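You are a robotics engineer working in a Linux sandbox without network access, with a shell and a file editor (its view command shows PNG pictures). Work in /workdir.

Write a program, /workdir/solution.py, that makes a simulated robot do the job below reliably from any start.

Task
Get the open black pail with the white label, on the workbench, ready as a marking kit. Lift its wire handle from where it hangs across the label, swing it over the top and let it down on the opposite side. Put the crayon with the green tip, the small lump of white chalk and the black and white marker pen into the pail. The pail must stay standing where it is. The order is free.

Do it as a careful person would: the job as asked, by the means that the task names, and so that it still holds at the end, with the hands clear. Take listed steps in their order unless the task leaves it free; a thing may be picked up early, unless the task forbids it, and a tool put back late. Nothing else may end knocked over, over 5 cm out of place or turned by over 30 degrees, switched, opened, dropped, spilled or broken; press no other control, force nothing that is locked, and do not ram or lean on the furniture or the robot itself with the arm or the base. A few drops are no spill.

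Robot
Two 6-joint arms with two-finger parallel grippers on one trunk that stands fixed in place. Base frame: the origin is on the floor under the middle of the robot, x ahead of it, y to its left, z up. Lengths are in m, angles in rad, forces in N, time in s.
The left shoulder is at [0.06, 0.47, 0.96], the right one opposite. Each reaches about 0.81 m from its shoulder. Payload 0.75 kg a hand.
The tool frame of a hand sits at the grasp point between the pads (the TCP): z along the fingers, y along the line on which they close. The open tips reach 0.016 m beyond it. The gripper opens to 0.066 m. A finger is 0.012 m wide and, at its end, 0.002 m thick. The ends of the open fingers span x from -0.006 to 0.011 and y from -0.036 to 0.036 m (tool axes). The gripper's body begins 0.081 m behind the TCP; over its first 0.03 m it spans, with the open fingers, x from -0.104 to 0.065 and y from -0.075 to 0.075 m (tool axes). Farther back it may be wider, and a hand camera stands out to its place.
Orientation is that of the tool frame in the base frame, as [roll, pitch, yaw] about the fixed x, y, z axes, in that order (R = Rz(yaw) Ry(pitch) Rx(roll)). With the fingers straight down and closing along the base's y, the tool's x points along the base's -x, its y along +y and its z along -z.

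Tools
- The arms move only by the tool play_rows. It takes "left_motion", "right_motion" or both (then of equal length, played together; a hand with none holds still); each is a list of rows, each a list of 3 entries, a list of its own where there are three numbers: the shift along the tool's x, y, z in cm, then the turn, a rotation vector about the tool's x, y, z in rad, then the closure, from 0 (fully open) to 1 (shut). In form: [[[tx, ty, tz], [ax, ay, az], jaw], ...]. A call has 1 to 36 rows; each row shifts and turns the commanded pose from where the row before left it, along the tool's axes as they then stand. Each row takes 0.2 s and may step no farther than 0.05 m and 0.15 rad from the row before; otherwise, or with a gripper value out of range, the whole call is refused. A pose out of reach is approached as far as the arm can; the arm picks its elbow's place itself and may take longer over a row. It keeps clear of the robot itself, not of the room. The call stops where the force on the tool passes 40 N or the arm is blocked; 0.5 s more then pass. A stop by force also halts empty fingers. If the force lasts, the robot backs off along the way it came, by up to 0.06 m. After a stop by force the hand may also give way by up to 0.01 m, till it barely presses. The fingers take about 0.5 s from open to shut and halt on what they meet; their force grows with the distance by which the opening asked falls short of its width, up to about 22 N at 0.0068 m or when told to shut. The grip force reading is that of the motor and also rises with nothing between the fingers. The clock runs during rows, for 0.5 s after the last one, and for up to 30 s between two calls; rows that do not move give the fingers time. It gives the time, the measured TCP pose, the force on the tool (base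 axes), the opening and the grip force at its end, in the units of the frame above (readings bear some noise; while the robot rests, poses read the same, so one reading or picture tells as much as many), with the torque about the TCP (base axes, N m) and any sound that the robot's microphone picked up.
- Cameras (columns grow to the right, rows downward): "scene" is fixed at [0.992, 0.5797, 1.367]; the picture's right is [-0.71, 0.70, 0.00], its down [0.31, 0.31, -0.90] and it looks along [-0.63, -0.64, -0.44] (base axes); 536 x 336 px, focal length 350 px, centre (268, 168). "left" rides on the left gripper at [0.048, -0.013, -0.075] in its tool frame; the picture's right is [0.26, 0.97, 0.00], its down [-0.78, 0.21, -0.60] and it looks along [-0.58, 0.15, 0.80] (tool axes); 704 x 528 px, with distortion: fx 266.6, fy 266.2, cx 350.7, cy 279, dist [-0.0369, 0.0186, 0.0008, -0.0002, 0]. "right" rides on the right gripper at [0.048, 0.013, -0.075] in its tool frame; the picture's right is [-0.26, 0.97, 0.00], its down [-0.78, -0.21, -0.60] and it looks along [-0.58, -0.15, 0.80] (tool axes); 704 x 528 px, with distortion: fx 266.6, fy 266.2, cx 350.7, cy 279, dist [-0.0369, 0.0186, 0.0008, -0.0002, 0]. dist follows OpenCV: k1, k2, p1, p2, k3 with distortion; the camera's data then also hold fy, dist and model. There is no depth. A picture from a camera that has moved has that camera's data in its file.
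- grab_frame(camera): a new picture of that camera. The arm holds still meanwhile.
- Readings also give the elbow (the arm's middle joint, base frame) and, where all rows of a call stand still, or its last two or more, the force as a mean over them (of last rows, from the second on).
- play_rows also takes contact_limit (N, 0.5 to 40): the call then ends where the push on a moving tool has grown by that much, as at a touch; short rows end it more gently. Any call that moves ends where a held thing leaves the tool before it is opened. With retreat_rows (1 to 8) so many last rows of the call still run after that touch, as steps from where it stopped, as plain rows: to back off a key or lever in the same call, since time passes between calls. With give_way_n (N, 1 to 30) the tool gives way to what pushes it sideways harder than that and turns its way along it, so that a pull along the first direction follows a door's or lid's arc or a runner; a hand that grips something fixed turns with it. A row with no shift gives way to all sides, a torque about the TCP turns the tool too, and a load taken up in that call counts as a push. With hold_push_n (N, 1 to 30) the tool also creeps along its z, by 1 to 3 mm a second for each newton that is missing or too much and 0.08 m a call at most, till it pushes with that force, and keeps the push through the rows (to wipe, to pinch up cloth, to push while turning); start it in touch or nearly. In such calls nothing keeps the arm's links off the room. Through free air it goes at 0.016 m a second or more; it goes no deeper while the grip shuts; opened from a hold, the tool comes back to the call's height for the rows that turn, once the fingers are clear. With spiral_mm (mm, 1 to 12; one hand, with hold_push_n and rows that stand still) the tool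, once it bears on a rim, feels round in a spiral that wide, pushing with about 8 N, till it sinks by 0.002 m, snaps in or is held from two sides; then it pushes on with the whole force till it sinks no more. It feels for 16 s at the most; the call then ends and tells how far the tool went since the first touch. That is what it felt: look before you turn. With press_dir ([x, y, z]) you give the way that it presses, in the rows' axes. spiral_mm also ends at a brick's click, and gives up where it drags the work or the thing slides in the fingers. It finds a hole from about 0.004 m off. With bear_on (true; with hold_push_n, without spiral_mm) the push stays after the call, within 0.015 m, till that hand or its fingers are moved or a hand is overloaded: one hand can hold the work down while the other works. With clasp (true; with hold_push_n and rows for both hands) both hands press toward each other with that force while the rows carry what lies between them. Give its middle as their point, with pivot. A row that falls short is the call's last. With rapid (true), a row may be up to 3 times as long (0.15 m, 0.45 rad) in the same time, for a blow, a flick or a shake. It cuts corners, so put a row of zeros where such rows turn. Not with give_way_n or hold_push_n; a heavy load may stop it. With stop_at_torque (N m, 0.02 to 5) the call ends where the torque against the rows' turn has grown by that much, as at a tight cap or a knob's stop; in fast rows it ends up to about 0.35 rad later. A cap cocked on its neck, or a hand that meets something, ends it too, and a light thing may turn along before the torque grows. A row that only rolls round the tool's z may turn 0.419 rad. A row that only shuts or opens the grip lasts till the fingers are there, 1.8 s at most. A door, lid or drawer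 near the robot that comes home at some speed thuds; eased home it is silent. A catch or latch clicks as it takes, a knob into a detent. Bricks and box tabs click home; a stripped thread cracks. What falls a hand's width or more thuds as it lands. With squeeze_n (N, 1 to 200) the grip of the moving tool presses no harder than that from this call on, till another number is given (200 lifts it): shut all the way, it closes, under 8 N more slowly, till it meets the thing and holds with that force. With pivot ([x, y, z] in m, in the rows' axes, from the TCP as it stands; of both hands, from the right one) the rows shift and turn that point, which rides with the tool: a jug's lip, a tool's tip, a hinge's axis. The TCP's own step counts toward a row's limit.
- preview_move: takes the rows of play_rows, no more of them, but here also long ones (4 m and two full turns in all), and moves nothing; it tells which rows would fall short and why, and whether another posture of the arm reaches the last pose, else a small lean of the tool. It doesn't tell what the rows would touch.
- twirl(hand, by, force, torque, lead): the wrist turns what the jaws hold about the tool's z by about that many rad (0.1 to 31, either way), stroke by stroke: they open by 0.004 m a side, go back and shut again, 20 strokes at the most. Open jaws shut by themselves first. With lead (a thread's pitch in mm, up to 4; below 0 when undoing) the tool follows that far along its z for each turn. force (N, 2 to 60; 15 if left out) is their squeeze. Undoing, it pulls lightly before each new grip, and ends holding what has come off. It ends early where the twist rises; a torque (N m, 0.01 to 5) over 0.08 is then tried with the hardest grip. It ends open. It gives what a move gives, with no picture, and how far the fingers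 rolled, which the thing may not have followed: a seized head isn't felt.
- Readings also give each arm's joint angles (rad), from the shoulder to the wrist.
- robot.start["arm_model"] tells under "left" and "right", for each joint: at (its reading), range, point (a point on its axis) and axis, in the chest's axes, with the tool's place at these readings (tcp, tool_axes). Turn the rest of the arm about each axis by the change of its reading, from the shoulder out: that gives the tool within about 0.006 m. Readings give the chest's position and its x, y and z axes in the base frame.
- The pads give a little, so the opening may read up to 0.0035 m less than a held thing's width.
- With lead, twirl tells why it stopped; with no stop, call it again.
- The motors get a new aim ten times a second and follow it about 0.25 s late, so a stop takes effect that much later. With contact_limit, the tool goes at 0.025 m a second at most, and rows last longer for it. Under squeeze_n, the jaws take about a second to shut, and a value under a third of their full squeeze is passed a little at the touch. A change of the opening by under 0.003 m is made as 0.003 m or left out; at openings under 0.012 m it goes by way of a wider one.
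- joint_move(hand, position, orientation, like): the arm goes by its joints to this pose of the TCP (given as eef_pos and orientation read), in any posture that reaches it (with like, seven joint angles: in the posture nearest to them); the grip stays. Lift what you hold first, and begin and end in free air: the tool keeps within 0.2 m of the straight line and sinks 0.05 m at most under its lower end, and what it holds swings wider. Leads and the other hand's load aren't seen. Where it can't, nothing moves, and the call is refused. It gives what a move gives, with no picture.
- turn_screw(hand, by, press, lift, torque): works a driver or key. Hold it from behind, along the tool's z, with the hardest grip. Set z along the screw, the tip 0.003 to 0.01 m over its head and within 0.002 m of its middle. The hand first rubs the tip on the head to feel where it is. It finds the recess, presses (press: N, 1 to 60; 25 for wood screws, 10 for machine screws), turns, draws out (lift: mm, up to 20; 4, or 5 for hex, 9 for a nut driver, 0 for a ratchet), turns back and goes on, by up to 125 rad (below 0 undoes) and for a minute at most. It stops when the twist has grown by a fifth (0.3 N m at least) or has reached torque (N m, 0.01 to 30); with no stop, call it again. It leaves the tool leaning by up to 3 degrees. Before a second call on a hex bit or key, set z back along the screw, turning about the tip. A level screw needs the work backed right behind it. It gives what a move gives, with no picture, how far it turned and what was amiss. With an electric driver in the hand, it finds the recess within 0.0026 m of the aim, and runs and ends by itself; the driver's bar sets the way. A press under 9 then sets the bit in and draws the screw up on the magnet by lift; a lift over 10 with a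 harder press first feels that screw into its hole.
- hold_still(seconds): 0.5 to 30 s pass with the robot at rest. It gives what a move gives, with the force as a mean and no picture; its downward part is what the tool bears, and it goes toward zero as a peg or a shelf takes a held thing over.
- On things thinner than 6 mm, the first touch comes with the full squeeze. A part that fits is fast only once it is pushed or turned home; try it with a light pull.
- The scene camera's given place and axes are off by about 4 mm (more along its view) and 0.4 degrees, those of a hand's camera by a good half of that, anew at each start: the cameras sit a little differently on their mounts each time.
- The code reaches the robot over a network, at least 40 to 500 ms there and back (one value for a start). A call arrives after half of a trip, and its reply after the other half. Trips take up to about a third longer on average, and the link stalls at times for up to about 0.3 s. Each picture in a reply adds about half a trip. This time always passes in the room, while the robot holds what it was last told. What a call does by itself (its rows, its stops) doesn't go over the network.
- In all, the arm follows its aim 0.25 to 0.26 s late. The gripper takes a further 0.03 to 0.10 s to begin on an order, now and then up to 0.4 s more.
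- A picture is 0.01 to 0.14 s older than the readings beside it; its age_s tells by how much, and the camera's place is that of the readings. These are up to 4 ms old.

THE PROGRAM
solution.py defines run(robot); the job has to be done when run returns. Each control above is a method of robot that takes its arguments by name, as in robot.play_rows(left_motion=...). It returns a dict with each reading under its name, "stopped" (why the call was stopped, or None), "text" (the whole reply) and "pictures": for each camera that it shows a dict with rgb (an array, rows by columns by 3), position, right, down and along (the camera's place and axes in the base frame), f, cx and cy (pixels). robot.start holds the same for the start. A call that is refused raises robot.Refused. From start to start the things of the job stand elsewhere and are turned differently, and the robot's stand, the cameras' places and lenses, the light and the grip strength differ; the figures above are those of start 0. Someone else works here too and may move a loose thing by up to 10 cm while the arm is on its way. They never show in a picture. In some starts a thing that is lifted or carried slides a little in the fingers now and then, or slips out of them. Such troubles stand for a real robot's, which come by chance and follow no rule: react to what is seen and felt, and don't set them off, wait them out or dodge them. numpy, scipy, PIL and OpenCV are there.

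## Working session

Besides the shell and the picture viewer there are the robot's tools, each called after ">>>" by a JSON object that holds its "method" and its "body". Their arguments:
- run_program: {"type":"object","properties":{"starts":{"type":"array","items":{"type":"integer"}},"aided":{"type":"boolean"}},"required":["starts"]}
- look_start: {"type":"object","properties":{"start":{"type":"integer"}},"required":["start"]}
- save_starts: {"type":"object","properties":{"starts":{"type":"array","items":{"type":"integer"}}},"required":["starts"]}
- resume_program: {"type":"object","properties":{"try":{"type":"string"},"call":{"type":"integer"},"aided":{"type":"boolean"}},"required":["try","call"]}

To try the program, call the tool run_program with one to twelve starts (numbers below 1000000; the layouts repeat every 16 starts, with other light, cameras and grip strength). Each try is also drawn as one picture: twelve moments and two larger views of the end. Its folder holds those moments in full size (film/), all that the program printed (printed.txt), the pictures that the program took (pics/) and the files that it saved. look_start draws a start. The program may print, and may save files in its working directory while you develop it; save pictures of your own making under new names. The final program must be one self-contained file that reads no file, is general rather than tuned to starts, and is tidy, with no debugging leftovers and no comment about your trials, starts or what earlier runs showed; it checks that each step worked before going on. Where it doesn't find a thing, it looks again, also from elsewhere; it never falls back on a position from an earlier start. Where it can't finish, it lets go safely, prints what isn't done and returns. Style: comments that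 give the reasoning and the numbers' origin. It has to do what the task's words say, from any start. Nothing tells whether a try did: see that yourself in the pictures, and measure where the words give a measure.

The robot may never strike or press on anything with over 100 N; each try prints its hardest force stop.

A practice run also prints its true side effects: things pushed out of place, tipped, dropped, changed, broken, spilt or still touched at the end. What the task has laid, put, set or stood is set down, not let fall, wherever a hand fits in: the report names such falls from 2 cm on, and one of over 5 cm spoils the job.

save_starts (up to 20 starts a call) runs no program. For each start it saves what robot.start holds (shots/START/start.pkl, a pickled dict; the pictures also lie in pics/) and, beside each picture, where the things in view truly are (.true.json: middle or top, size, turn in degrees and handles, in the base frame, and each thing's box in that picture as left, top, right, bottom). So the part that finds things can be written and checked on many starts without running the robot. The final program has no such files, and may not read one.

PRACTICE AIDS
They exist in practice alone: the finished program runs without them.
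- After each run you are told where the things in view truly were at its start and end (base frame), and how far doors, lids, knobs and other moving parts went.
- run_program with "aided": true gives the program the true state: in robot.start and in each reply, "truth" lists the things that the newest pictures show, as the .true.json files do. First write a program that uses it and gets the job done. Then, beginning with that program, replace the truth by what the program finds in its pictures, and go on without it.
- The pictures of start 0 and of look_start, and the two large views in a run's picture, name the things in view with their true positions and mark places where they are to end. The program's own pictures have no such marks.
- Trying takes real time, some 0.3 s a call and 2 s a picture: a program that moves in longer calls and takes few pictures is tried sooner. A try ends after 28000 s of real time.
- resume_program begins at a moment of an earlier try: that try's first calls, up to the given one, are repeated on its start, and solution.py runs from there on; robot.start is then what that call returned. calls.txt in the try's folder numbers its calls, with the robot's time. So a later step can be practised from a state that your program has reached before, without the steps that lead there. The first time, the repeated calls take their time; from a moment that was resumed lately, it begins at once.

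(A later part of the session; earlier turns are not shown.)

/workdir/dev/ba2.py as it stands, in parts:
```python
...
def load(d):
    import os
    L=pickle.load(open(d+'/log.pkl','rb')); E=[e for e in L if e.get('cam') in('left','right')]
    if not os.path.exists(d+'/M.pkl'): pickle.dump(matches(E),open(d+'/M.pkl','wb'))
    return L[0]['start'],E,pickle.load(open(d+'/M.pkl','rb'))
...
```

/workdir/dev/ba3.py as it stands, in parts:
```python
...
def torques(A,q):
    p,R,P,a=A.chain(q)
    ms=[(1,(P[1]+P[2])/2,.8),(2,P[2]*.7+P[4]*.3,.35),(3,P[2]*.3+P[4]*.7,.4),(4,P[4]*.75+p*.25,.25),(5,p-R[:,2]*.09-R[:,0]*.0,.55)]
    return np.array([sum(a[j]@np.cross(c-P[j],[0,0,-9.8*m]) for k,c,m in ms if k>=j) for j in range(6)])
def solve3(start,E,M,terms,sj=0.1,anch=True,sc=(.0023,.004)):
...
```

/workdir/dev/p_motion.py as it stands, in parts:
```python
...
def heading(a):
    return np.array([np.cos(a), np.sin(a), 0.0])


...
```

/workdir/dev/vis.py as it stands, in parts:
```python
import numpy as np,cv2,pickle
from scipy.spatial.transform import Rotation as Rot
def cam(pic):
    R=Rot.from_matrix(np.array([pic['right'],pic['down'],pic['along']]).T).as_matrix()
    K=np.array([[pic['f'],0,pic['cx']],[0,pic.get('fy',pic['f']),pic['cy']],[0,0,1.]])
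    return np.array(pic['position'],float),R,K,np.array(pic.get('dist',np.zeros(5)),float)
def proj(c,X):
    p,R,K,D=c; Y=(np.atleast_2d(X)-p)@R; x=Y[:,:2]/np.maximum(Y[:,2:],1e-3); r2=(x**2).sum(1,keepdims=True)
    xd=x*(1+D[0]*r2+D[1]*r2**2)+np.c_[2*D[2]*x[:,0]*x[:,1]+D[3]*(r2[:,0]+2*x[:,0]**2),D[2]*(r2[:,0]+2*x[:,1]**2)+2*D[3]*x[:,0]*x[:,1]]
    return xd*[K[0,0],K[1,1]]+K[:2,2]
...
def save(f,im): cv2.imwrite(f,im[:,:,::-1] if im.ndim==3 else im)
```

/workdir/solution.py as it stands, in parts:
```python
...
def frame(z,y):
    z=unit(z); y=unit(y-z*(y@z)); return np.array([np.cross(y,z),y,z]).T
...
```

```bash
cd /workdir
cat > dev/o3.py <<'E'
import sys; sys.path.insert(0,'/workdir/dev')
from ba3 import *
rows=[]
for d in ['013_start2','014_start17','014_start22','014_start25','014_start31']:
    start,E,M=load('runs/'+d); x,S,*_=solve3(start,E,M,'base tilt anch'); ims=[]
    for name,L in(('marker',180),('crayon',110),('chalk',80)):
        out=[]
        for e,s in zip(E,S):
            t=[t for t in e['truth'] if name in t['name']]
            if not t: continue
            t=t[0]; a=np.radians(t['yaw']); u,v=np.meshgrid(np.arange(-L/2,L/2,.6)/1000,np.arange(-30,30,.6)/1000)
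            P=np.r_[t['centre'][:2],.812]+u.reshape(-1,1)*heading(a)+v.reshape(-1,1)*heading(a+np.pi/2); uv=proj(s[0],P).astype(np.float32).reshape(u.shape+(2,))
            if uv[...,1].min()<0 or uv[...,1].max()>235 or uv[...,0].min()<0 or uv[...,0].max()>704: continue
            out.append((np.linalg.norm(s[0][0]-t['centre']),cv2.remap(e['pic']['rgb'],uv[...,0],uv[...,1],cv2.INTER_LINEAR)))
        out.sort(key=lambda o:o[0]); z=np.zeros(u.shape+(3,),np.uint8)
        ims+=[out[0][1] if out else z,out[len(out)//2][1] if out else z,out[-1][1] if out else z]
    rows.append(np.hstack(ims))
save('m.png',np.vstack(rows))
E
python3 dev/o3.py
```

```text
(no output)
```

View /workdir/m.png

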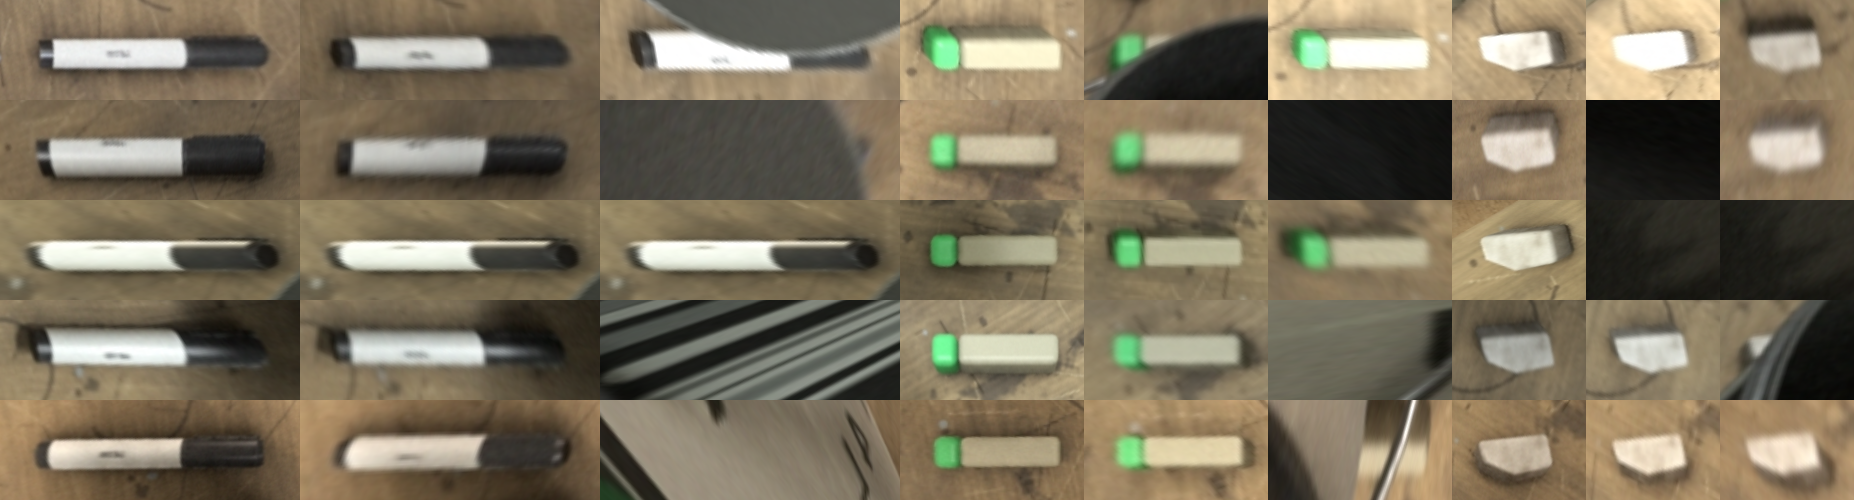

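```bash
cd /workdir; mkdir -p src
cat > src/1_base.py <<'E'
"""Make a marking kit of the pail: put three things in, swing the handle over.

The arms' readings are some millimetres and degrees off, so the hand cameras
first photograph the bench, and the grain of its wood calibrates each arm. The
same pictures show the pail, its handle, the things and the clutter. Every move
is then searched for with a model of the hand against what was seen.

The things go in first: the handle hangs below the rim until it is swung, and
afterwards it would stand in the hand's way.

Lengths are in m, angles in rad, places in the base frame. "Measured" sizes were
read off rectified camera pictures of the real parts.
"""
from collections import namedtuple

import cv2
import numpy as np
from scipy.spatial.transform import Rotation

UP = np.array([0.0, 0.0, 1.0])
BENCH = 0.800                       # measured height of the bench top

# The pail, measured: a slightly flared tube. The radii are to the wall's middle.
RIM, RIM_RADIUS, FOOT_RADIUS, HALF_WALL = 0.978, 0.082, 0.074, 0.003
FLOOR = 0.804
# Its handle, measured: half an ellipse of straight pieces of wire, hinged below
# the rim. It hangs against the wall and can turn 170 degrees to a hard stop.
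HINGE, HANDLE_REACH, HANDLE_HALF_SPAN, HANDLE_PIECES = 0.949, 0.120, 0.093, 12
HANGING = np.radians(-25.6)         # elevations above the level, on the label's side
SWUNG = HANGING + np.radians(170)

# A part is a patch from `start` to `end` along a thing's axis. It stands out of
# its surroundings in one colour channel, upward (1) or downward (-1).
PALE, GREEN, GREY = range(3)
Part = namedtuple("Part", "start end width channel sign")
Thing = namedtuple("Thing", "name length width height parts")
THINGS = (                          # all sizes measured
    Thing("marker pen", 0.135, 0.018, 0.018,
          (Part(-0.059, 0.020, 0.018, PALE, 1), Part(0.020, 0.067, 0.019, PALE, -1))),
    Thing("crayon", 0.076, 0.018, 0.016,
          (Part(-0.037, -0.020, 0.018, GREEN, 1), Part(-0.019, 0.038, 0.017, PALE, 1))),
    Thing("chalk", 0.046, 0.024, 0.014,
          (Part(-0.021, 0.021, 0.022, PALE, 1), Part(-0.021, 0.021, 0.022, GREY, 1))),
)
Place = namedtuple("Place", "x y yaw")      # of a thing on the bench
Pail = namedtuple("Pail", "x y yaw handle")  # yaw: where the handle hung; handle: its elevation

RANDOM = np.random.default_rng(0)


class Setback(Exception):
    """A step did not work; the job looks again and tries once more."""


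# ---------------------------------------------------------------- geometry
# These take arrays of any leading shape, so that thousands of poses are tried at once.

def vector(*parts):
    return np.stack(np.broadcast_arrays(*parts), -1).astype(float)


def length(v):
    return np.linalg.norm(v, axis=-1)


def unit(v):
    return v / length(v)[..., None]


def heading(yaw):
    return vector(np.cos(yaw), np.sin(yaw), 0)


def inverse(R):
    return np.swapaxes(R, -1, -2)


def apply(R, v):
    return (R @ v[..., None])[..., 0]


def turn(order, *angles):
    """Rotations about the named axes, each carried along by those before it."""
    angles = vector(*angles)
    R = Rotation.from_euler(order, angles.reshape(-1, len(order))).as_matrix()
    return R.reshape(angles.shape[:-1] + (3, 3))


def spin(rotation_vector):
    R = Rotation.from_rotvec(np.reshape(rotation_vector, (-1, 3))).as_matrix()
    return R.reshape(np.shape(rotation_vector) + (3,))


def downward(yaw, lean=0, side=0):
    """Tool orientation: fingers down, leant about the closing line, then across it."""
    return turn("ZYX", yaw, np.pi - lean, side)


def ring(centre, radius, height, count):
    return vector(centre[0], centre[1], height) + radius * heading(np.arange(count) * 2 * np.pi / count)


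def wall_radius(height):
    return np.interp(height, [BENCH, RIM], [FOOT_RADIUS, RIM_RADIUS])


def handle_axes(yaw, elevation):
    """Columns: from the hinge to the handle's top, along the hinge, the way it moves."""
    return turn("ZY", yaw, -elevation)


def handle_point(pail, along):
    """A point of the wire; `along` counts its straight pieces from the middle."""
    corners = np.arange(HANDLE_PIECES + 1) - HANDLE_PIECES / 2
    angles = corners * np.pi / HANDLE_PIECES
    flat = vector(np.interp(along, corners, HANDLE_REACH * np.cos(angles)),
                  np.interp(along, corners, HANDLE_HALF_SPAN * np.sin(angles)), 0)
    return vector(pail.x, pail.y, HINGE) + apply(handle_axes(pail.yaw, pail.handle), flat)


def axis_points(thing, place):
    """Centres of a row of balls, as thick as the thing, that fills it."""
    along = np.linspace(-1, 1, 9)[:, None] * (thing.length - thing.width) / 2
    return vector(place.x, place.y, BENCH + thing.height / 2) + along * heading(place.yaw)


def search(cost, low, high, count, starts=()):
    """Least cost in a box: random tries, then ever closer ones round the best so far.

    cost(tries, bound) may skip the dear part of its work for tries over `bound`.
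    """
    low, high = np.asarray(low, float), np.asarray(high, float)
    best, costs = np.zeros((0, len(low))), np.zeros(0)
    tries = np.vstack([RANDOM.uniform(low, high, (count, len(low))), *starts])
    for spread in 0.15 * 0.72 ** np.arange(12):
        bound = costs[-1] if len(costs) else np.inf
        best, costs = np.vstack([best, tries]), np.r_[costs, cost(tries, bound)]
        order = np.argsort(costs)[:12]
        best, costs = best[order], costs[order]
        tries = best.repeat(max(count // 120, 8), 0)
        # Changing only some of the values at a time lets the others keep what they found.
        change = RANDOM.normal(0, spread, tries.shape) * (RANDOM.random(tries.shape) < 0.6)
        tries = np.clip(tries + change * (high - low), low, high)
    return best[0], costs[0]


E
cat > src/2_arm.py <<'E'
# ---------------------------------------------------------------- the arm

OPEN = 0.066                        # the gripper's widest opening
TIP = 0.016                         # the fingertips' reach beyond the TCP
JOINTS = [0, 1, 3, 4, 5, 6]         # the third of the seven joint readings never moves
BASE, SHOULDER, ELBOW, FOREARM, WRIST, ROLL = range(6)


def finger_points():
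    """Outline of the shut finger on the tool's +y side, from its measured profile."""
    levels = [-0.069, -0.040, -0.020, 0.0, TIP]
    z = np.linspace(-0.061, TIP, 8)
    half = np.interp(z, levels, [0.030, 0.030, 0.019, 0.011, 0.008])
    thick = np.interp(z, levels, [0.028, 0.028, 0.019, 0.010, 0.003])
    return np.vstack([vector(0.002 + x * half, y * thick, z)
                      for x, y in ((-1, 0), (1, 0), (-1, 1), (0, 1), (1, 1))])


FINGER = finger_points()


class Arm:
    """One arm. Joint angles q are always as the motors read them; poses are true ones."""

    def __init__(self, robot, side):
        self.robot, self.side = robot, side
        model = robot.start["arm_model"][side]
        points = np.array(model["point"])[JOINTS]
        self.shoulder = points[SHOULDER] + robot.start["chest position"]
        self.upper = length(points[ELBOW] - points[SHOULDER])
        self.fore = length(points[WRIST] - points[ELBOW])
        self.hand = length(model["tcp"] - points[WRIST])
        # The upper arm is cranked: its line leads the shoulder's reading by this angle.
        self.crank = np.arccos((points[ELBOW] - points[SHOULDER])[2] / self.upper) - model["at"][1]
        self.mirror = np.sign(model["axis"][0][2])      # the two arms turn and roll in opposite senses
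        self.signs = np.array([self.mirror, 1, 1, self.mirror, 1, self.mirror])
        self.limits = np.array(model["range"])[JOINTS].T
        self.errors = np.zeros(18)                      # see ERROR_SPREAD
        self.trim = np.zeros((2, 6))
        self.command, self.jaw = None, 0.0
        self.read(robot.start)

    def read(self, reply):
        self.q = np.array(reply[self.side + "_joint angles"])[JOINTS]
        self.width = reply[self.side + "_width"]

    def frames(self, q, errors):
        """TCP, tool axes and elbow of an arm with these errors."""
        a = np.moveaxis((q + errors[..., :6]) * self.signs, -1, 0)
        foot, tilt = self.shoulder + errors[..., 6:9], spin(errors[..., 9:12])
        upper = tilt @ turn("ZY", a[BASE], a[SHOULDER] + self.crank)
        fore = tilt @ turn("ZY", a[BASE], a[SHOULDER] + a[ELBOW])
        R = fore @ turn("ZYZ", a[FOREARM], a[WRIST], a[ROLL])
        elbow = foot + self.upper * upper[..., 2]
        return elbow + self.fore * fore[..., 2] + self.hand * R[..., 2], R, elbow

    def pose(self, q):
        return self.frames(q, self.errors)[:2]

    def believed_pose(self, q):
        """The pose as the robot itself reckons it, which is what commands are given in."""
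        return self.frames(q, np.zeros(18))[:2]

    def solve(self, p, R):
        """Joint angles, elbow up. Beyond reach the elbow comes out bent backward."""
        tilt = spin(self.errors[9:12])
        wrist = (p - self.hand * R[..., 2] - self.shoulder - self.errors[6:9]) @ tilt
        base = np.arctan2(wrist[..., 1], wrist[..., 0])
        cosine = (length(wrist) ** 2 - self.upper ** 2 - self.fore ** 2) / (2 * self.upper * self.fore)
        bend = np.arccos(np.clip(cosine, -1, 1)) - np.maximum(cosine - 1, 0)
        pitch = (np.arctan2(length(wrist[..., :2]), wrist[..., 2])
                 - np.arctan2(self.fore * np.sin(bend), self.upper + self.fore * np.cos(bend)))
        rest = inverse(tilt @ turn("ZY", base, pitch + bend)) @ R
        angles = vector(base, pitch - self.crank, bend + self.crank,
                        np.arctan2(rest[..., 1, 2], rest[..., 0, 2]),
                        np.arccos(np.clip(rest[..., 2, 2], -1, 1)),
                        np.arctan2(rest[..., 2, 1], -rest[..., 2, 0]))
        return angles * self.signs - self.errors[:6]

    def lag(self, q):
        """Reading minus command at which each joint sticks: after rising, after falling.

        Measured by moving each joint to and fro. The shoulder's friction grows with
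        its load, that is with the hand's reach.
        """
        p, R = self.believed_pose(q)
        reach = length((p - self.hand / 2 * R[:, 2] - self.shoulder)[:2])
        return self.trim + np.array([[-3.7, -2, -4, -9, -8, -7],
                                     [3.7, 46 + 95 * (reach - 0.5), 23, 4, 8, 4]]) / 1000

    def jump(self, q):
        """A joint move. Unlike rows it sets the command outright, so we know it again."""
        rising, falling = self.lag(q)
        command = q - np.where(q > self.q, rising, falling)
        p, R = self.believed_pose(command)
        reply = self.robot.joint_move(hand=self.side, position=p.tolist(),
                                      orientation=Rotation.from_matrix(R).as_euler("xyz").tolist(),
                                      like=np.insert(command, 2, 0).tolist())
        self.command = command
        self.check(reply)

    def check(self, reply):
        self.read(reply)
        if reply["stopped"]:
            self.command = self.q.copy()        # the robot does the same at a stop
            raise Setback(f"the {self.side} arm {reply['stopped']}")

    def play(self, commands, jaws, **options):
        rows, (p, R) = [], self.believed_pose(self.command)
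        for command, jaw in zip(commands, jaws):
            goal, axes = self.believed_pose(command)
            twist = Rotation.from_matrix(R.T @ axes).as_rotvec()
            # A row may step 0.05 m and 0.15 rad.
            count = int(max(length(goal - p) / 0.048, length(twist) / 0.145)) + 1
            step = (goal - p) / count
            for _ in range(count):
                rows.append([(100 * step @ R).tolist(), (twist / count).tolist(), float(jaw)])
                p, R = p + step, R @ spin(twist / count)
        self.command, self.jaw = commands[-1], jaws[-1]
        for first in range(0, len(rows), 36):
            self.check(self.robot.play_rows(**{self.side + "_motion": rows[first:first + 36]}, **options))

    def track(self, path, openings=None):
        """Follow joint angles, each joint commanded ahead by the lag that its friction makes."""
        commands, jaws = [self.command], [self.jaw]
        last, lag, way = self.q, self.q - self.command, np.zeros(6)
        for index, q in enumerate(path):
            # Changes under 1.5 mrad (a millimetre at the hand) are not worth a reversal.
            moves = np.abs(q - last) > 0.0015
            way, last = np.where(moves, np.sign(q - last), way), np.where(moves, q, last)
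            before, lag = lag, np.select([way > 0, way < 0], self.lag(q), lag)
            if np.abs(lag - before).max() > 0.02:
                # Take up most of a reversing joint's play first, or it starts after the others.
                commands.append(commands[-1] + 0.9 * (before - lag))
                jaws.append(jaws[-1])
            commands.append(last - lag)
            jaws.append(self.jaw if openings is None else 1 - openings[index] / OPEN)
        self.play(commands[1:], jaws[1:])
        # Friction differs from arm to arm: learn half of each miss.
        self.trim += np.array([way > 0, way < 0]) * np.clip(self.q - self.command - lag, -0.01, 0.01) / 2

    def follow(self, path, openings=None):
        """Track a path, and go on after a force stop that friction alone accounts for.

        The force is reckoned from motor torques. With the elbow at 0.5 to 0.8 rad,
        friction by itself was measured to read up to 41 N while the arm draws in.
        """
        for stops_left in (3, 2, 1, 0):
            try:
                return self.track(path, openings)
            except Setback as setback:
                reached = np.argmin(length(path - self.q))
                drawing_in = path[min(reached + 1, len(path) - 1), ELBOW] > self.q[ELBOW]
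                if not (stops_left and "force" in str(setback) and self.q[ELBOW] < 0.85 and drawing_in):
                    raise
                path, openings = path[reached:], None if openings is None else openings[reached:]

    def settle(self, q):
        """Correct a miss of over 2.5 mm, the least that the sticking joints can mend."""
        for _ in range(2):
            if length(self.pose(q)[0] - self.pose(self.q)[0]) > 0.0025:
                self.follow(q[None])

    def grip(self, opening, **options):
        self.play([self.command], [1 - opening / OPEN], **options)


E
cat > src/3_see.py <<'E'
# ---------------------------------------------------------------- pictures

# The map of the bench covers what the two arms can reach of it.
MAP_CORNER, MAP_SIZE, CELL = np.array([0.20, -0.66]), np.array([0.66, 1.32]), 0.002


def bench_grid(height, cell=CELL):
    rows, columns = np.round(MAP_SIZE / cell).astype(int)
    return vector(MAP_CORNER[0] + cell * np.arange(rows)[:, None], MAP_CORNER[1] + cell * np.arange(columns), height)


def sample(image, pixels):
    """The image's values at (column, row) positions; zero outside it."""
    flat = pixels.reshape(-1, 2).astype(np.float32)
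    padded = np.pad(flat, ((0, -len(flat) % 1024), (0, 0))).reshape(-1, 1024, 2)    # remap wants a picture
    values = cv2.remap(image, padded, None, cv2.INTER_LINEAR)
    return values.reshape((-1,) + image.shape[2:])[:len(flat)].reshape(pixels.shape[:-1] + image.shape[2:])


def on_map(image, points):
    return sample(image, ((points[..., :2] - MAP_CORNER) / CELL)[..., ::-1])


def blur(image, sigma):
    return cv2.GaussianBlur(image, (0, 0), sigma)


def behind_wall(pail, eye, points, margin):
    """Whether the pail, grown by `margin`, hides points outside it from the eye."""
    hidden = False
    for height in np.linspace(BENCH, RIM, 10):
        share = (height - points[..., 2]) / (eye[..., 2] - points[..., 2])
        crossing = points[..., :2] + share[..., None] * (eye[..., :2] - points[..., :2])
        inside = length(crossing - (pail.x, pail.y)) < wall_radius(height) + HALF_WALL + margin
        hidden = hidden | inside & (share > -0.05)
    return hidden


class View:
    """A hand camera's picture, with where the camera truly was."""

    def __init__(self, arm, picture):
        self.arm, self.q = arm, arm.q.copy()
        rgb = np.asarray(picture["rgb"], np.float32)
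        self.lens = np.array([[picture["f"], 0, picture["cx"]], [0, picture["fy"], picture["cy"]], [0, 0, 1]])
        self.distortion = np.array(picture["dist"], float)
        p, R = arm.believed_pose(self.q)
        axes = Rotation.from_matrix(np.array([picture[way] for way in ("right", "down", "along")]).T).as_matrix()
        self.mount = (picture["position"] - p) @ R, R.T @ axes
        self.jitter = np.zeros(6)
        self.locate()

        # The fingers hide part of the picture.
        self.free = np.ones(rgb.shape[:2], np.float32)
        for side in (1, -1):
            finger = (FINGER + (0, arm.width / 2, 0)) * (1, side, 1)
            ahead = (finger - self.mount[0]) @ self.mount[1]
            outline = self.lens[:2, :2].diagonal() * ahead[:, :2] / np.maximum(ahead[:, 2:], 0.005) + self.lens[:2, 2]
            cv2.fillConvexPoly(self.free, cv2.convexHull(outline.astype(np.int32)), 0)
        # 12 px cover the camera's mounting error of about 4 mm, seen at the tips.
        self.free = cv2.erode(self.free, np.ones((25, 25)))

        # Ratios of colours, taken against the wood's, do not change with light or cast.
        red, green, blue = np.moveaxis(np.log(blur(rgb, 0.7) + 8), -1, 0)
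        self.colours = np.dstack([np.minimum(red, blue), green - red, blue - red])
        ahead = bench_grid(BENCH, 0.01)[10:45, 16:-16]         # the stretch in front of the robot, mostly wood
        colours = self.at(self.colours, ahead)[self.sees(ahead)]
        if len(colours):
            warmer = colours[:, GREY] <= np.median(colours[:, GREY])     # all else there is greyer than wood
            self.colours -= np.median(colours[warmer], 0)

        # Edges as doubled direction angles, so that both flanks of a wire add up. A step
        # of 4 % per pixel counts half, which is above the cameras' grain.
        dx, dy = (cv2.Sobel(green, cv2.CV_32F, *way, scale=1 / 8) for way in ((1, 0), (0, 1)))
        self.edges = blur(np.dstack([dx * dx - dy * dy, 2 * dx * dy]) / (dx * dx + dy * dy + 0.04 ** 2)[..., None], 1.5)
        self.grain = self.find_grain(green)

    def camera(self, errors):
        p, R, _ = self.arm.frames(self.q, errors)
        slip = errors[..., 12:] + self.jitter
        return p + apply(R, self.mount[0] + slip[..., :3]), R @ spin(slip[..., 3:]) @ self.mount[1]

    def locate(self):
        self.eye, self.axes = self.camera(self.arm.errors)

    def project(self, points):
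        ahead = (points - self.eye) @ self.axes
        flat = ahead[..., :2] / np.maximum(ahead[..., 2:], 1e-3)
        square = np.minimum((flat ** 2).sum(-1, keepdims=True), 4)      # beyond the picture's corners
        # The tangential terms of the distortion are under half a pixel.
        flat = flat * (1 + self.distortion[0] * square + self.distortion[1] * square ** 2)
        return flat * self.lens[:2, :2].diagonal() + self.lens[:2, 2]

    def on_bench(self, pixels):
        flat = cv2.undistortPoints(pixels[:, None], self.lens, self.distortion * (1, 1, 0, 0, 0))[:, 0]
        rays = np.c_[flat, np.ones(len(flat))] @ self.axes.T
        return self.eye + rays * (BENCH - self.eye[2]) / rays[:, 2:]

    def at(self, image, points):
        return sample(image, self.project(points))

    def sees(self, points):
        return self.at(self.free, points) > 0.99

    def find_grain(self, brightness):
        """SIFT marks of the wood, found in the picture as if taken from straight above."""
        cell = 0.001
        pixels = self.project(bench_grid(BENCH, cell))
        wood = self.free * (self.colours[..., GREY] < 0.25) * (self.colours[..., PALE] > -1)
        wood = cv2.morphologyEx((sample(wood, pixels) > 0.5).astype(np.uint8), cv2.MORPH_CLOSE, np.ones((7, 7)))
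        flat = sample(brightness, pixels)
        detail = np.clip(128 + 500 * (blur(flat, 1) - blur(flat, 8)), 0, 255).astype(np.uint8)
        marks, looks = cv2.SIFT_create(contrastThreshold=0.02).detectAndCompute(detail, cv2.erode(wood, np.ones((9, 9))))
        if not marks:
            return np.zeros((0, 2)), None
        strongest = np.argsort([-mark.response for mark in marks])[:1500]
        places = MAP_CORNER + cell * np.array([mark.pt[::-1] for mark in marks])[strongest]
        return self.project(vector(*places.T, BENCH)), looks[strongest]

    def match(self, other):
        """Pixels of the same marks in both pictures, or None."""
        (mine, my_looks), (theirs, their_looks) = self.grain, other.grain
        if min(len(mine), len(theirs)) < 14:
            return None
        here, there = self.on_bench(mine)[:, :2], other.on_bench(theirs)[:, :2]
        # Two cameras, each 6 degrees off at 0.45 m, disagree by 0.09 m at most.
        near = (cdist(here, there) < 0.09).astype(np.uint8)
        pairs = np.array([(two[0].queryIdx, two[0].trainIdx)
                          for two in cv2.BFMatcher().knnMatch(my_looks, their_looks, 2, near)
                          if len(two) == 2 and two[0].distance < 0.8 * two[1].distance])
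        if len(pairs) < 14:
            return None
        # Only marks on the bench's plane agree on one homography; 14 never do by chance.
        _, agree = cv2.findHomography(here[pairs[:, 0]], there[pairs[:, 1]], cv2.RANSAC, 0.0012)
        if agree is None or agree.sum() < 14:
            return None
        pairs = RANDOM.permutation(pairs[agree.ravel() > 0])[:80]
        return mine[pairs[:, 0]], theirs[pairs[:, 1]]


# ---------------------------------------------------------------- calibration

# How large an arm's errors are expected to be: six joint zeros (the task names 2 to 6
# degrees at the hand), shift and tilt of its foot (measured), and shift and turn of its
# camera (the task: a good half of 4 mm and 0.4 degrees).
ERROR_SPREAD = np.r_[[0.05] * 6, 0.004, 0.004, 0.001, [0.005] * 3, [0.0023] * 3, [0.004] * 3]
JITTER_SPREAD = np.r_[[0.0005] * 3, [0.002] * 3]        # what is left over in a single picture


class Calibration:
    """Finds the errors of both arms that make all pictures of the bench agree."""

    def __init__(self, arms):
        self.arms, self.views, self.links = arms, [], []

    def add(self, view):
        for index, other in enumerate(self.views):
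            match = view.match(other)
            if match:
                self.links.append((len(self.views), index, *match))
        self.views.append(view)

    def support(self, arm):
        """How many of this arm's pictures are tied to others."""
        return len({index for link in self.links for index in link[:2] if self.views[index].arm is arm})

    def twists(self, index, size):
        """How a camera moves with each unknown, as velocity at the origin and turn."""
        view, step = self.views[index], 1e-6
        eyes, axes = view.camera(view.arm.errors + step * np.eye(18))
        turns = Rotation.from_matrix(axes @ view.axes.T).as_rotvec() / step
        each = np.c_[(eyes - view.eye) / step + np.cross(view.eye, turns), turns]
        twists, first = np.zeros((size, 6)), 18 * self.arms.index(view.arm)
        twists[first:first + 18], twists[36 + 6 * index:42 + 6 * index] = each, each[12:]
        return twists

    def adjust(self):
        """Gauss-Newton on the gaps between where two pictures put the same mark."""
        unknowns = [arm.errors for arm in self.arms] + [view.jitter for view in self.views]
        spread = np.r_[np.tile(ERROR_SPREAD, 2), np.tile(JITTER_SPREAD, len(self.views))]
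        for outlier in (20, 20, 6, 2, 2, 2):        # in units of a mark's own uncertainty
            twists = [self.twists(index, len(spread)) for index in range(len(self.views))]
            normal, slope = np.diag(spread ** -2), np.concatenate(unknowns) / spread ** 2
            for first, second, *pixels in self.links:
                pair = self.views[first], self.views[second]
                marks = [view.on_bench(seen) for view, seen in zip(pair, pixels)]
                # Derivatives are taken at the common middle; otherwise shrinking the scene would pay.
                middle, rates, variance = (marks[0] + marks[1]) / 2, [], 0.0007 ** 2
                for view, sign in zip(pair, (1, -1)):
                    ray = middle - view.eye
                    slide = np.eye(3)[:2] - (ray[:, :2] / ray[:, 2:])[..., None] * UP
                    rates.append(sign * np.dstack([slide, np.cross(middle[:, None], slide)]))
                    variance = variance + (length(ray) ** 2 / ray[:, 2] / view.lens[0, 0]) ** 2
                scatter = 0.4 * np.sqrt(variance)       # marks were measured to repeat to 0.4 px
                gap = (marks[0] - marks[1])[:, :2]
                weight = 1 / np.hypot(scatter, length(gap) / outlier)
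                rates = (np.dstack(rates) * weight[:, None, None]).reshape(-1, 12)
                both = np.hstack([twists[first], twists[second]])
                normal += both @ (rates.T @ rates) @ both.T
                slope += both @ (rates.T @ (gap * weight[:, None]).ravel())
            steps = np.split(np.linalg.solve(normal, slope), np.cumsum([len(u) for u in unknowns])[:-1])
            for unknown, step in zip(unknowns, steps):
                unknown -= step
            for view in self.views:
                view.locate()


# ---------------------------------------------------------------- finding the pail

def edge_support(views, curve, pail=None):
    """How well edges run along a curve (its points in the last but one axis), and how much of it is seen."""
    total, count = 0, 0
    for view in views:
        pixels = view.project(curve)
        middle, step = (pixels[..., 1:, :] + pixels[..., :-1, :]) / 2, np.diff(pixels, axis=-2)
        across = 2 * np.arctan2(step[..., 0], -step[..., 1])
        seen = sample(view.free, middle) > 0.99
        if pail:
            # The wall hides the wire, and right beside it the rim's edges would pass for wire.
            seen &= ~behind_wall(pail, view.eye, curve[..., 1:, :], 0.003)
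        edges = sample(view.edges, middle)
        total = total + (seen * (edges[..., 0] * np.cos(across) + edges[..., 1] * np.sin(across))).sum(-1)
        count = count + seen.sum(-1)
    # A little of the curve in view proves little: it takes half of it to count half.
    return total / (count + curve.shape[-2] / 2)


def find_rim(views):
    """The middle of the pail's rim and its edge support: a dark disc, then the edge round it."""
    grid = bench_grid(RIM, 0.01)[6:].reshape(-1, 1, 3)
    disc = grid + np.vstack([ring((0, 0), 0.07, 0, 16), ring((0, 0), 0.035, 0, 6)])
    dark, seen = 0, 0
    for view in views:
        visible = view.sees(disc)
        colours = view.at(view.colours, disc)
        dark = dark + (visible & (colours[..., PALE] - colours[..., GREY] < -0.6)).sum(-1)
        seen = seen + visible.sum(-1)
    circle = ring((0, 0), RIM_RADIUS, RIM, 60)
    likely = grid[np.argsort(-dark / (seen + 10))[:150]]
    # The edge is some 3 mm wide, so it is looked for on a finer grid within each likely cell.
    likely = (likely + vector(*np.mgrid[-1:2, -1:2].reshape(2, -1) * 0.01 / 3, 0))[..., :2].reshape(-1, 2)

    def cost(centres, _=None):
        return -edge_support(views, vector(*centres.T, 0)[:, None] + circle)

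    centre = likely[np.argmin(cost(likely))]
    centre, misfit = search(cost, centre - 0.005, centre + 0.005, 50)
    return centre, -misfit


def find_handle(views, centre, elevation, yaws):
    """The best fit of the wire at this elevation, and its edge support."""
    along = np.linspace(-HANDLE_PIECES / 2, HANDLE_PIECES / 2, 4 * HANDLE_PIECES + 1)
    body = Pail(*centre, 0, elevation)

    def cost(tries, _=None):
        return -edge_support(views, handle_point(Pail(*tries.T[..., None], elevation), along), body)

    tries = vector(*centre, yaws)
    best = tries[np.argmin(cost(tries))]
    slack = np.array([0.003, 0.003, 0.06])      # the rim is found to about 2 mm
    best, misfit = search(cost, best - slack, best + slack, 100, [best])
    return Pail(*best, elevation), -misfit


# ---------------------------------------------------------------- finding the things

def top_view(views, pail, height):
    """The bench's colours from straight above, blended from the views; and where they are known."""
    grid = bench_grid(height)
    total, weights = 0, 0
    for view in views:
        seen = view.sees(grid) & ~behind_wall(pail, view.eye, grid, 0.003)
        # Near views count more, and each fades out over 8 cells so that it leaves no seam.
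        fade = np.minimum(cv2.distanceTransform(seen.astype(np.uint8), cv2.DIST_L2, 3) / 8, 1)
        weight = fade * length(grid - view.eye) ** -4
        total, weights = total + weight[..., None] * view.at(view.colours, grid), weights + weight
    return (total / np.maximum(weights, 1e-9)[..., None]).astype(np.float32), np.float32(weights > 0)


def side_contrasts(thing, colours, known, places):
    """For each side of each part: how it stands out (up to 1), and whether it is in view."""
    contrasts, in_view = [], []
    centres, axes = vector(places[:, 0], places[:, 1], 0), turn("Z", places[:, 2])
    spots, depths = np.linspace(-0.7, 0.7, 5)[:, None], np.array([0.003, 0.006])
    for part in thing.parts:
        half = np.array([part.end - part.start, part.width, 0]) / 2
        for outward in np.array([[1, 0, 0], [-1, 0, 0], [0, 1, 0], [0, -1, 0]]):
            edge = ((part.start + part.end) / 2, 0, 0) + half * (outward + spots * np.cross(UP, outward))
            probes = edge + np.multiply.outer(np.r_[-depths, depths], outward)[:, None]
            points = (centres[:, None] + probes.reshape(-1, 3) @ inverse(axes)).reshape(len(places), 2, -1, 3)
            inner, outer = np.moveaxis(on_map(colours[..., part.channel], points), 1, 0)
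            seen = (on_map(known, points) > 0.99).all(1)
            # The weakest true contrast, the crayon's in an overexposed picture, measured 0.25.
            contrast = np.tanh(part.sign * (inner - outer) / 0.25)
            contrasts.append((contrast * seen).sum(1) / np.maximum(seen.sum(1), 1))
            in_view.append(seen.mean(1) >= 0.3)
    return np.array(contrasts), np.array(in_view)


def find_thing(thing, colours, known):
    """Candidate places with their scores, the best first."""
    def cost(places, _=None):
        contrasts, in_view = side_contrasts(thing, colours, known, places)
        # The weakest side tells a thing from the end of something longer; the mean centres it.
        return -(np.where(in_view, contrasts, 1).min(0) + (contrasts * in_view).mean(0)) / 2

    part = thing.parts[0]
    channel = colours[..., part.channel]
    blobs = known * (blur(channel, 3) - blur(channel, 12))
    peaks = np.argwhere((blobs == cv2.dilate(blobs, np.ones((15, 15)))) & (blobs > 0.05))
    peaks = peaks[np.argsort(-blobs[tuple(peaks.T)])[:40]]
    # A peak lies somewhere along the thing's first part, and the thing may point any way.
    along, yaw = np.meshgrid(np.arange(part.start + 0.008, part.end - 0.004, 0.005), np.radians(np.arange(0, 360, 7.5)))
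    offsets = (vector(0, 0, yaw) - along[..., None] * heading(yaw)).reshape(-1, 3)
    rough = []
    for peak in peaks:
        tries = np.r_[MAP_CORNER + CELL * peak, 0] + offsets
        costs = cost(tries)
        rough.append((costs.min(), *tries[costs.argmin()]))
    found, slack = [], np.array([0.008, 0.008, 0.2])
    for _, *start in sorted(rough)[:4]:
        place, misfit = search(cost, start - slack, start + slack, 100, [start])
        found.append((-misfit, Place(*place)))
    return sorted(found, reverse=True)


E
sed -i 's/^from scipy.spatial.transform import Rotation/from scipy.spatial.distance import cdist\nfrom scipy.spatial.transform import Rotation/' src/1_base.py
cat > dev/lib.py <<'E'
import glob,pickle,time,sys,os
sys.path.insert(0,'/workdir/dev')
exec(''.join(open(f).read() for f in sorted(glob.glob('/workdir/src/*.py'))))
from vis import mont,save,poly
np.set_printoptions(suppress=True,linewidth=220,precision=3)
class Stub:
    def __init__(s,st): s.start=st
def truth_of(T):
    T={t['name']:t for t in T}; h=T['wire handle of the pail']; P={}
    for th in THINGS:
        t=[t for n,t in T.items() if th.name in n]
        if t: P[th.name]=Place(*t[0]['centre'][:2],np.radians(t[0]['yaw']))
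    return Pail(*h['pivot'][:2],np.arctan2(h['axis'][0],-h['axis'][1]),HANGING),P
def wrap(a,p=2*np.pi): return (a+p/2)%p-p/2
E
cat > dev/t2.py <<'E'
from lib import *
ims=[]
for d in sys.argv[1:]:
    L=pickle.load(open(d+'/log.pkl','rb')); st=L[0]['start']; arms=[Arm(Stub(st),h) for h in('left','right')]; C=Calibration(arms); t0=time.time()
    for e in L[1:]:
        if e['tag']!='survey': continue
        a=arms[e['cam']=='right']; a.read(e['r']); C.add(View(a,e['pic']))
    t1=time.time(); C.adjust(); t2=time.time(); tp,TP=truth_of(st['truth'])
    print(d,'links',len(C.links),[C.support(a) for a in arms],*[np.degrees(a.errors[:6]).round(1) for a in arms],*[(a.errors[12:15]*1e3).round(1) for a in arms])
    c,s=find_rim(C.views); t3=time.time(); p,s2=find_handle(C.views,c,HANGING,np.radians(np.arange(0,360,2))); t4=time.time()
    _,s3=find_handle(C.views,c,SWUNG,p.yaw+np.radians(np.arange(-20,21,2)))
    print('  rim',((c-tp[:2])*1e3).round(1),'%.2f'%s,'wire',((np.array(p[:2])-tp[:2])*1e3).round(1),'%.1f'%np.degrees(wrap(p.yaw-tp.yaw)),'%.2f swung %.2f'%(s2,s3))
    col,kn=top_view(C.views,p,.812); t5=time.time()
    for th in THINGS:
        F=find_thing(th,col,kn); pl=F[0][1]; t=TP[th.name]
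        print('  ',th.name,((np.array(pl[:2])-t[:2])*1e3).round(1),'%.0f'%np.degrees(wrap(pl.yaw-t.yaw,np.pi)),[(round(float(f[0]),2),int(1e3*np.hypot(f[1].x-t.x,f[1].y-t.y))) for f in F])
    print('  times',np.diff([t0,t1,t2,t3,t4,t5,time.time()]).round(1))
    ims.append(np.hstack([np.clip(128+150*col[...,k],0,255).astype(np.uint8)*(kn>0) for k in range(3)]))
save('m.png',np.vstack(ims))
E
cd /workdir; PYTHONPATH=dev python3 dev/t2.py runs/013_start2 runs/014_start*
```

```text
Traceback (most recent call last):
  File "/workdir/dev/t2.py", line 1, in <module>
    from lib import *
  File "/workdir/dev/lib.py", line 3, in <module>
    exec(''.join(open(f).read() for f in sorted(glob.glob('/workdir/src/*.py'))))
    ~~~~^^^^^^^^^^^^^^^^^^^^^^^^^^^^^^^^^^^^^^^^^^^^^^^^^^^^^^^^^^^^^^^^^^^^^^^^^
  File "<string>", line 16, in <module>
ModuleNotFoundError: No module named 'cv2'
```

View /workdir/m.png

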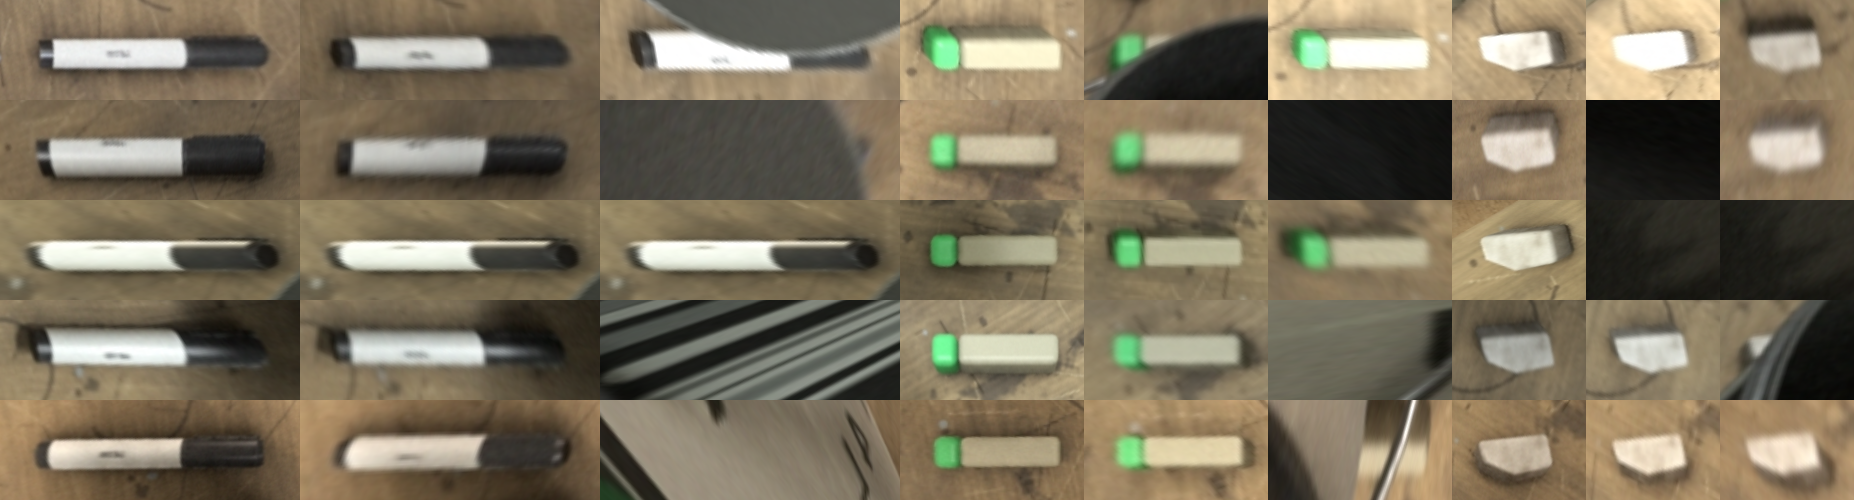

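```bash
cd /workdir; python3 dev/t2.py runs/013_start2 runs/014_start*
```

```text
runs/013_start2 links 28 [5, 5] [ 1.3  0.6 -0.5 -4.1 -0.6 -2.3] [ 0.3 -0.  -0.1 -1.5 -0.2 -0.3] [ 3.5 -0.7 -3.3] [ 2.6  0.2 -2.5]
  rim [0.8 0.9] 0.55 wire [ 0.1 -0.6] 1.0 0.56 swung 0.11
   marker pen [5.  2.5] -1 [(0.72, 5), (0.72, 5), (0.56, 475), (0.56, 805)]
   crayon [ 1.3 -1.5] 1 [(0.95, 1), (0.46, 528), (0.32, 515), (0.3, 505)]
   chalk [-0.3 -1.6] -3 [(0.81, 1), (0.62, 864), (0.49, 214), (0.4, 472)]
  times [2.6 0.  0.3 0.3 1.3 0.8]
runs/014_start17 links 23 [5, 5] [ 0.6 -0.1  0.  -3.   0.8  0.2] [-0.3 -0.1  0.1  2.5 -1.1  4.7] [ 4.8 -0.2 -1.9] [ 0.7  0.5 -0.2]
  rim [-2.9  6.2] 0.57 wire [-3.6  6.8] 3.1 0.47 swung 0.06
   marker pen [-10.3   3.3] 9 [(0.88, 10), (0.88, 10), (0.62, 1052), (0.56, 748)]
   crayon [0.3 5.5] -4 [(0.93, 5), (0.52, 635), (0.52, 480), (0.44, 336)]
   chalk [-3.6  4.7] -2 [(0.68, 5), (0.65, 292), (0.5, 450), (0.48, 404)]
  times [2.6 0.  0.3 0.3 1.3 0.8]
runs/014_start22 links 25 [5, 5] [-1.1  0.1 -0.8  2.9 -0.1 -1. ] [-0.8 -0.4  0.3  1.8 -1.1  1.6] [ 2.5 -0.2 -1.7] [ 2.1  2.9 -6. ]
  rim [5.1 0.1] 0.57 wire [6.9 0.3] -0.9 0.40 swung 0.15
   marker pen [ 7.9 -2.1] 1 [(0.84, 8), (0.61, 478), (0.58, 561), (0.56, 370)]
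   crayon [5.2 0.4] 2 [(0.96, 5), (0.43, 384), (0.25, 643), (0.24, 497)]
   chalk [ 5.  -2.9] -1 [(0.71, 5), (0.48, 853), (0.45, 271), (0.45, 520)]
  times [2.7 0.  0.3 0.3 1.4 0.8]
runs/014_start25 links 27 [5, 5] [-0.7  0.2 -0.4  0.5 -0.7 -1.9] [ 0.9  0.3 -0.6 -2.3 -2.8  1.5] [-2.8  2.3 -0. ] [2.5 0.5 0.3]
  rim [7.9 0.7] 0.58 wire [10.1  3.7] 1.5 0.38 swung 0.19
   marker pen [3.6 6.6] -6 [(0.83, 7), (0.61, 543), (0.56, 553), (0.56, 588)]
   crayon [10.5 -0. ] -1 [(0.96, 10), (0.43, 359), (0.28, 825), (0.25, 464)]
   chalk [10.9 -0.1] -0 [(0.77, 10), (0.43, 829), (0.43, 368), (0.41, 322)]
  times [2.8 0.  0.3 0.3 1.5 0.9]
runs/014_start31 links 28 [5, 5] [-0.3 -0.3 -0.3  1.9 -0.3  2.3] [-0.4 -0.3 -0.1  0.2  0.8 -0.4] [-0.1 -0.6  1.1] [ 3.4  2.6 -3.4]
  rim [ 1.  -1.3] 0.58 wire [ 0.8 -1.7] 0.5 0.59 swung 0.10
   marker pen [-206.4  454.2] 65 [(0.69, 498), (0.63, 11), (0.61, 509), (0.59, 478)]
   crayon [ 1.1 -2.2] 0 [(0.92, 2), (0.5, 469), (0.44, 439), (0.23, 458)]
   chalk [ 0.5 -2. ] -2 [(0.78, 2), (0.71, 993), (0.52, 315), (0.46, 535)]
  times [2.9 0.1 0.3 0.3 1.5 0.9]
```

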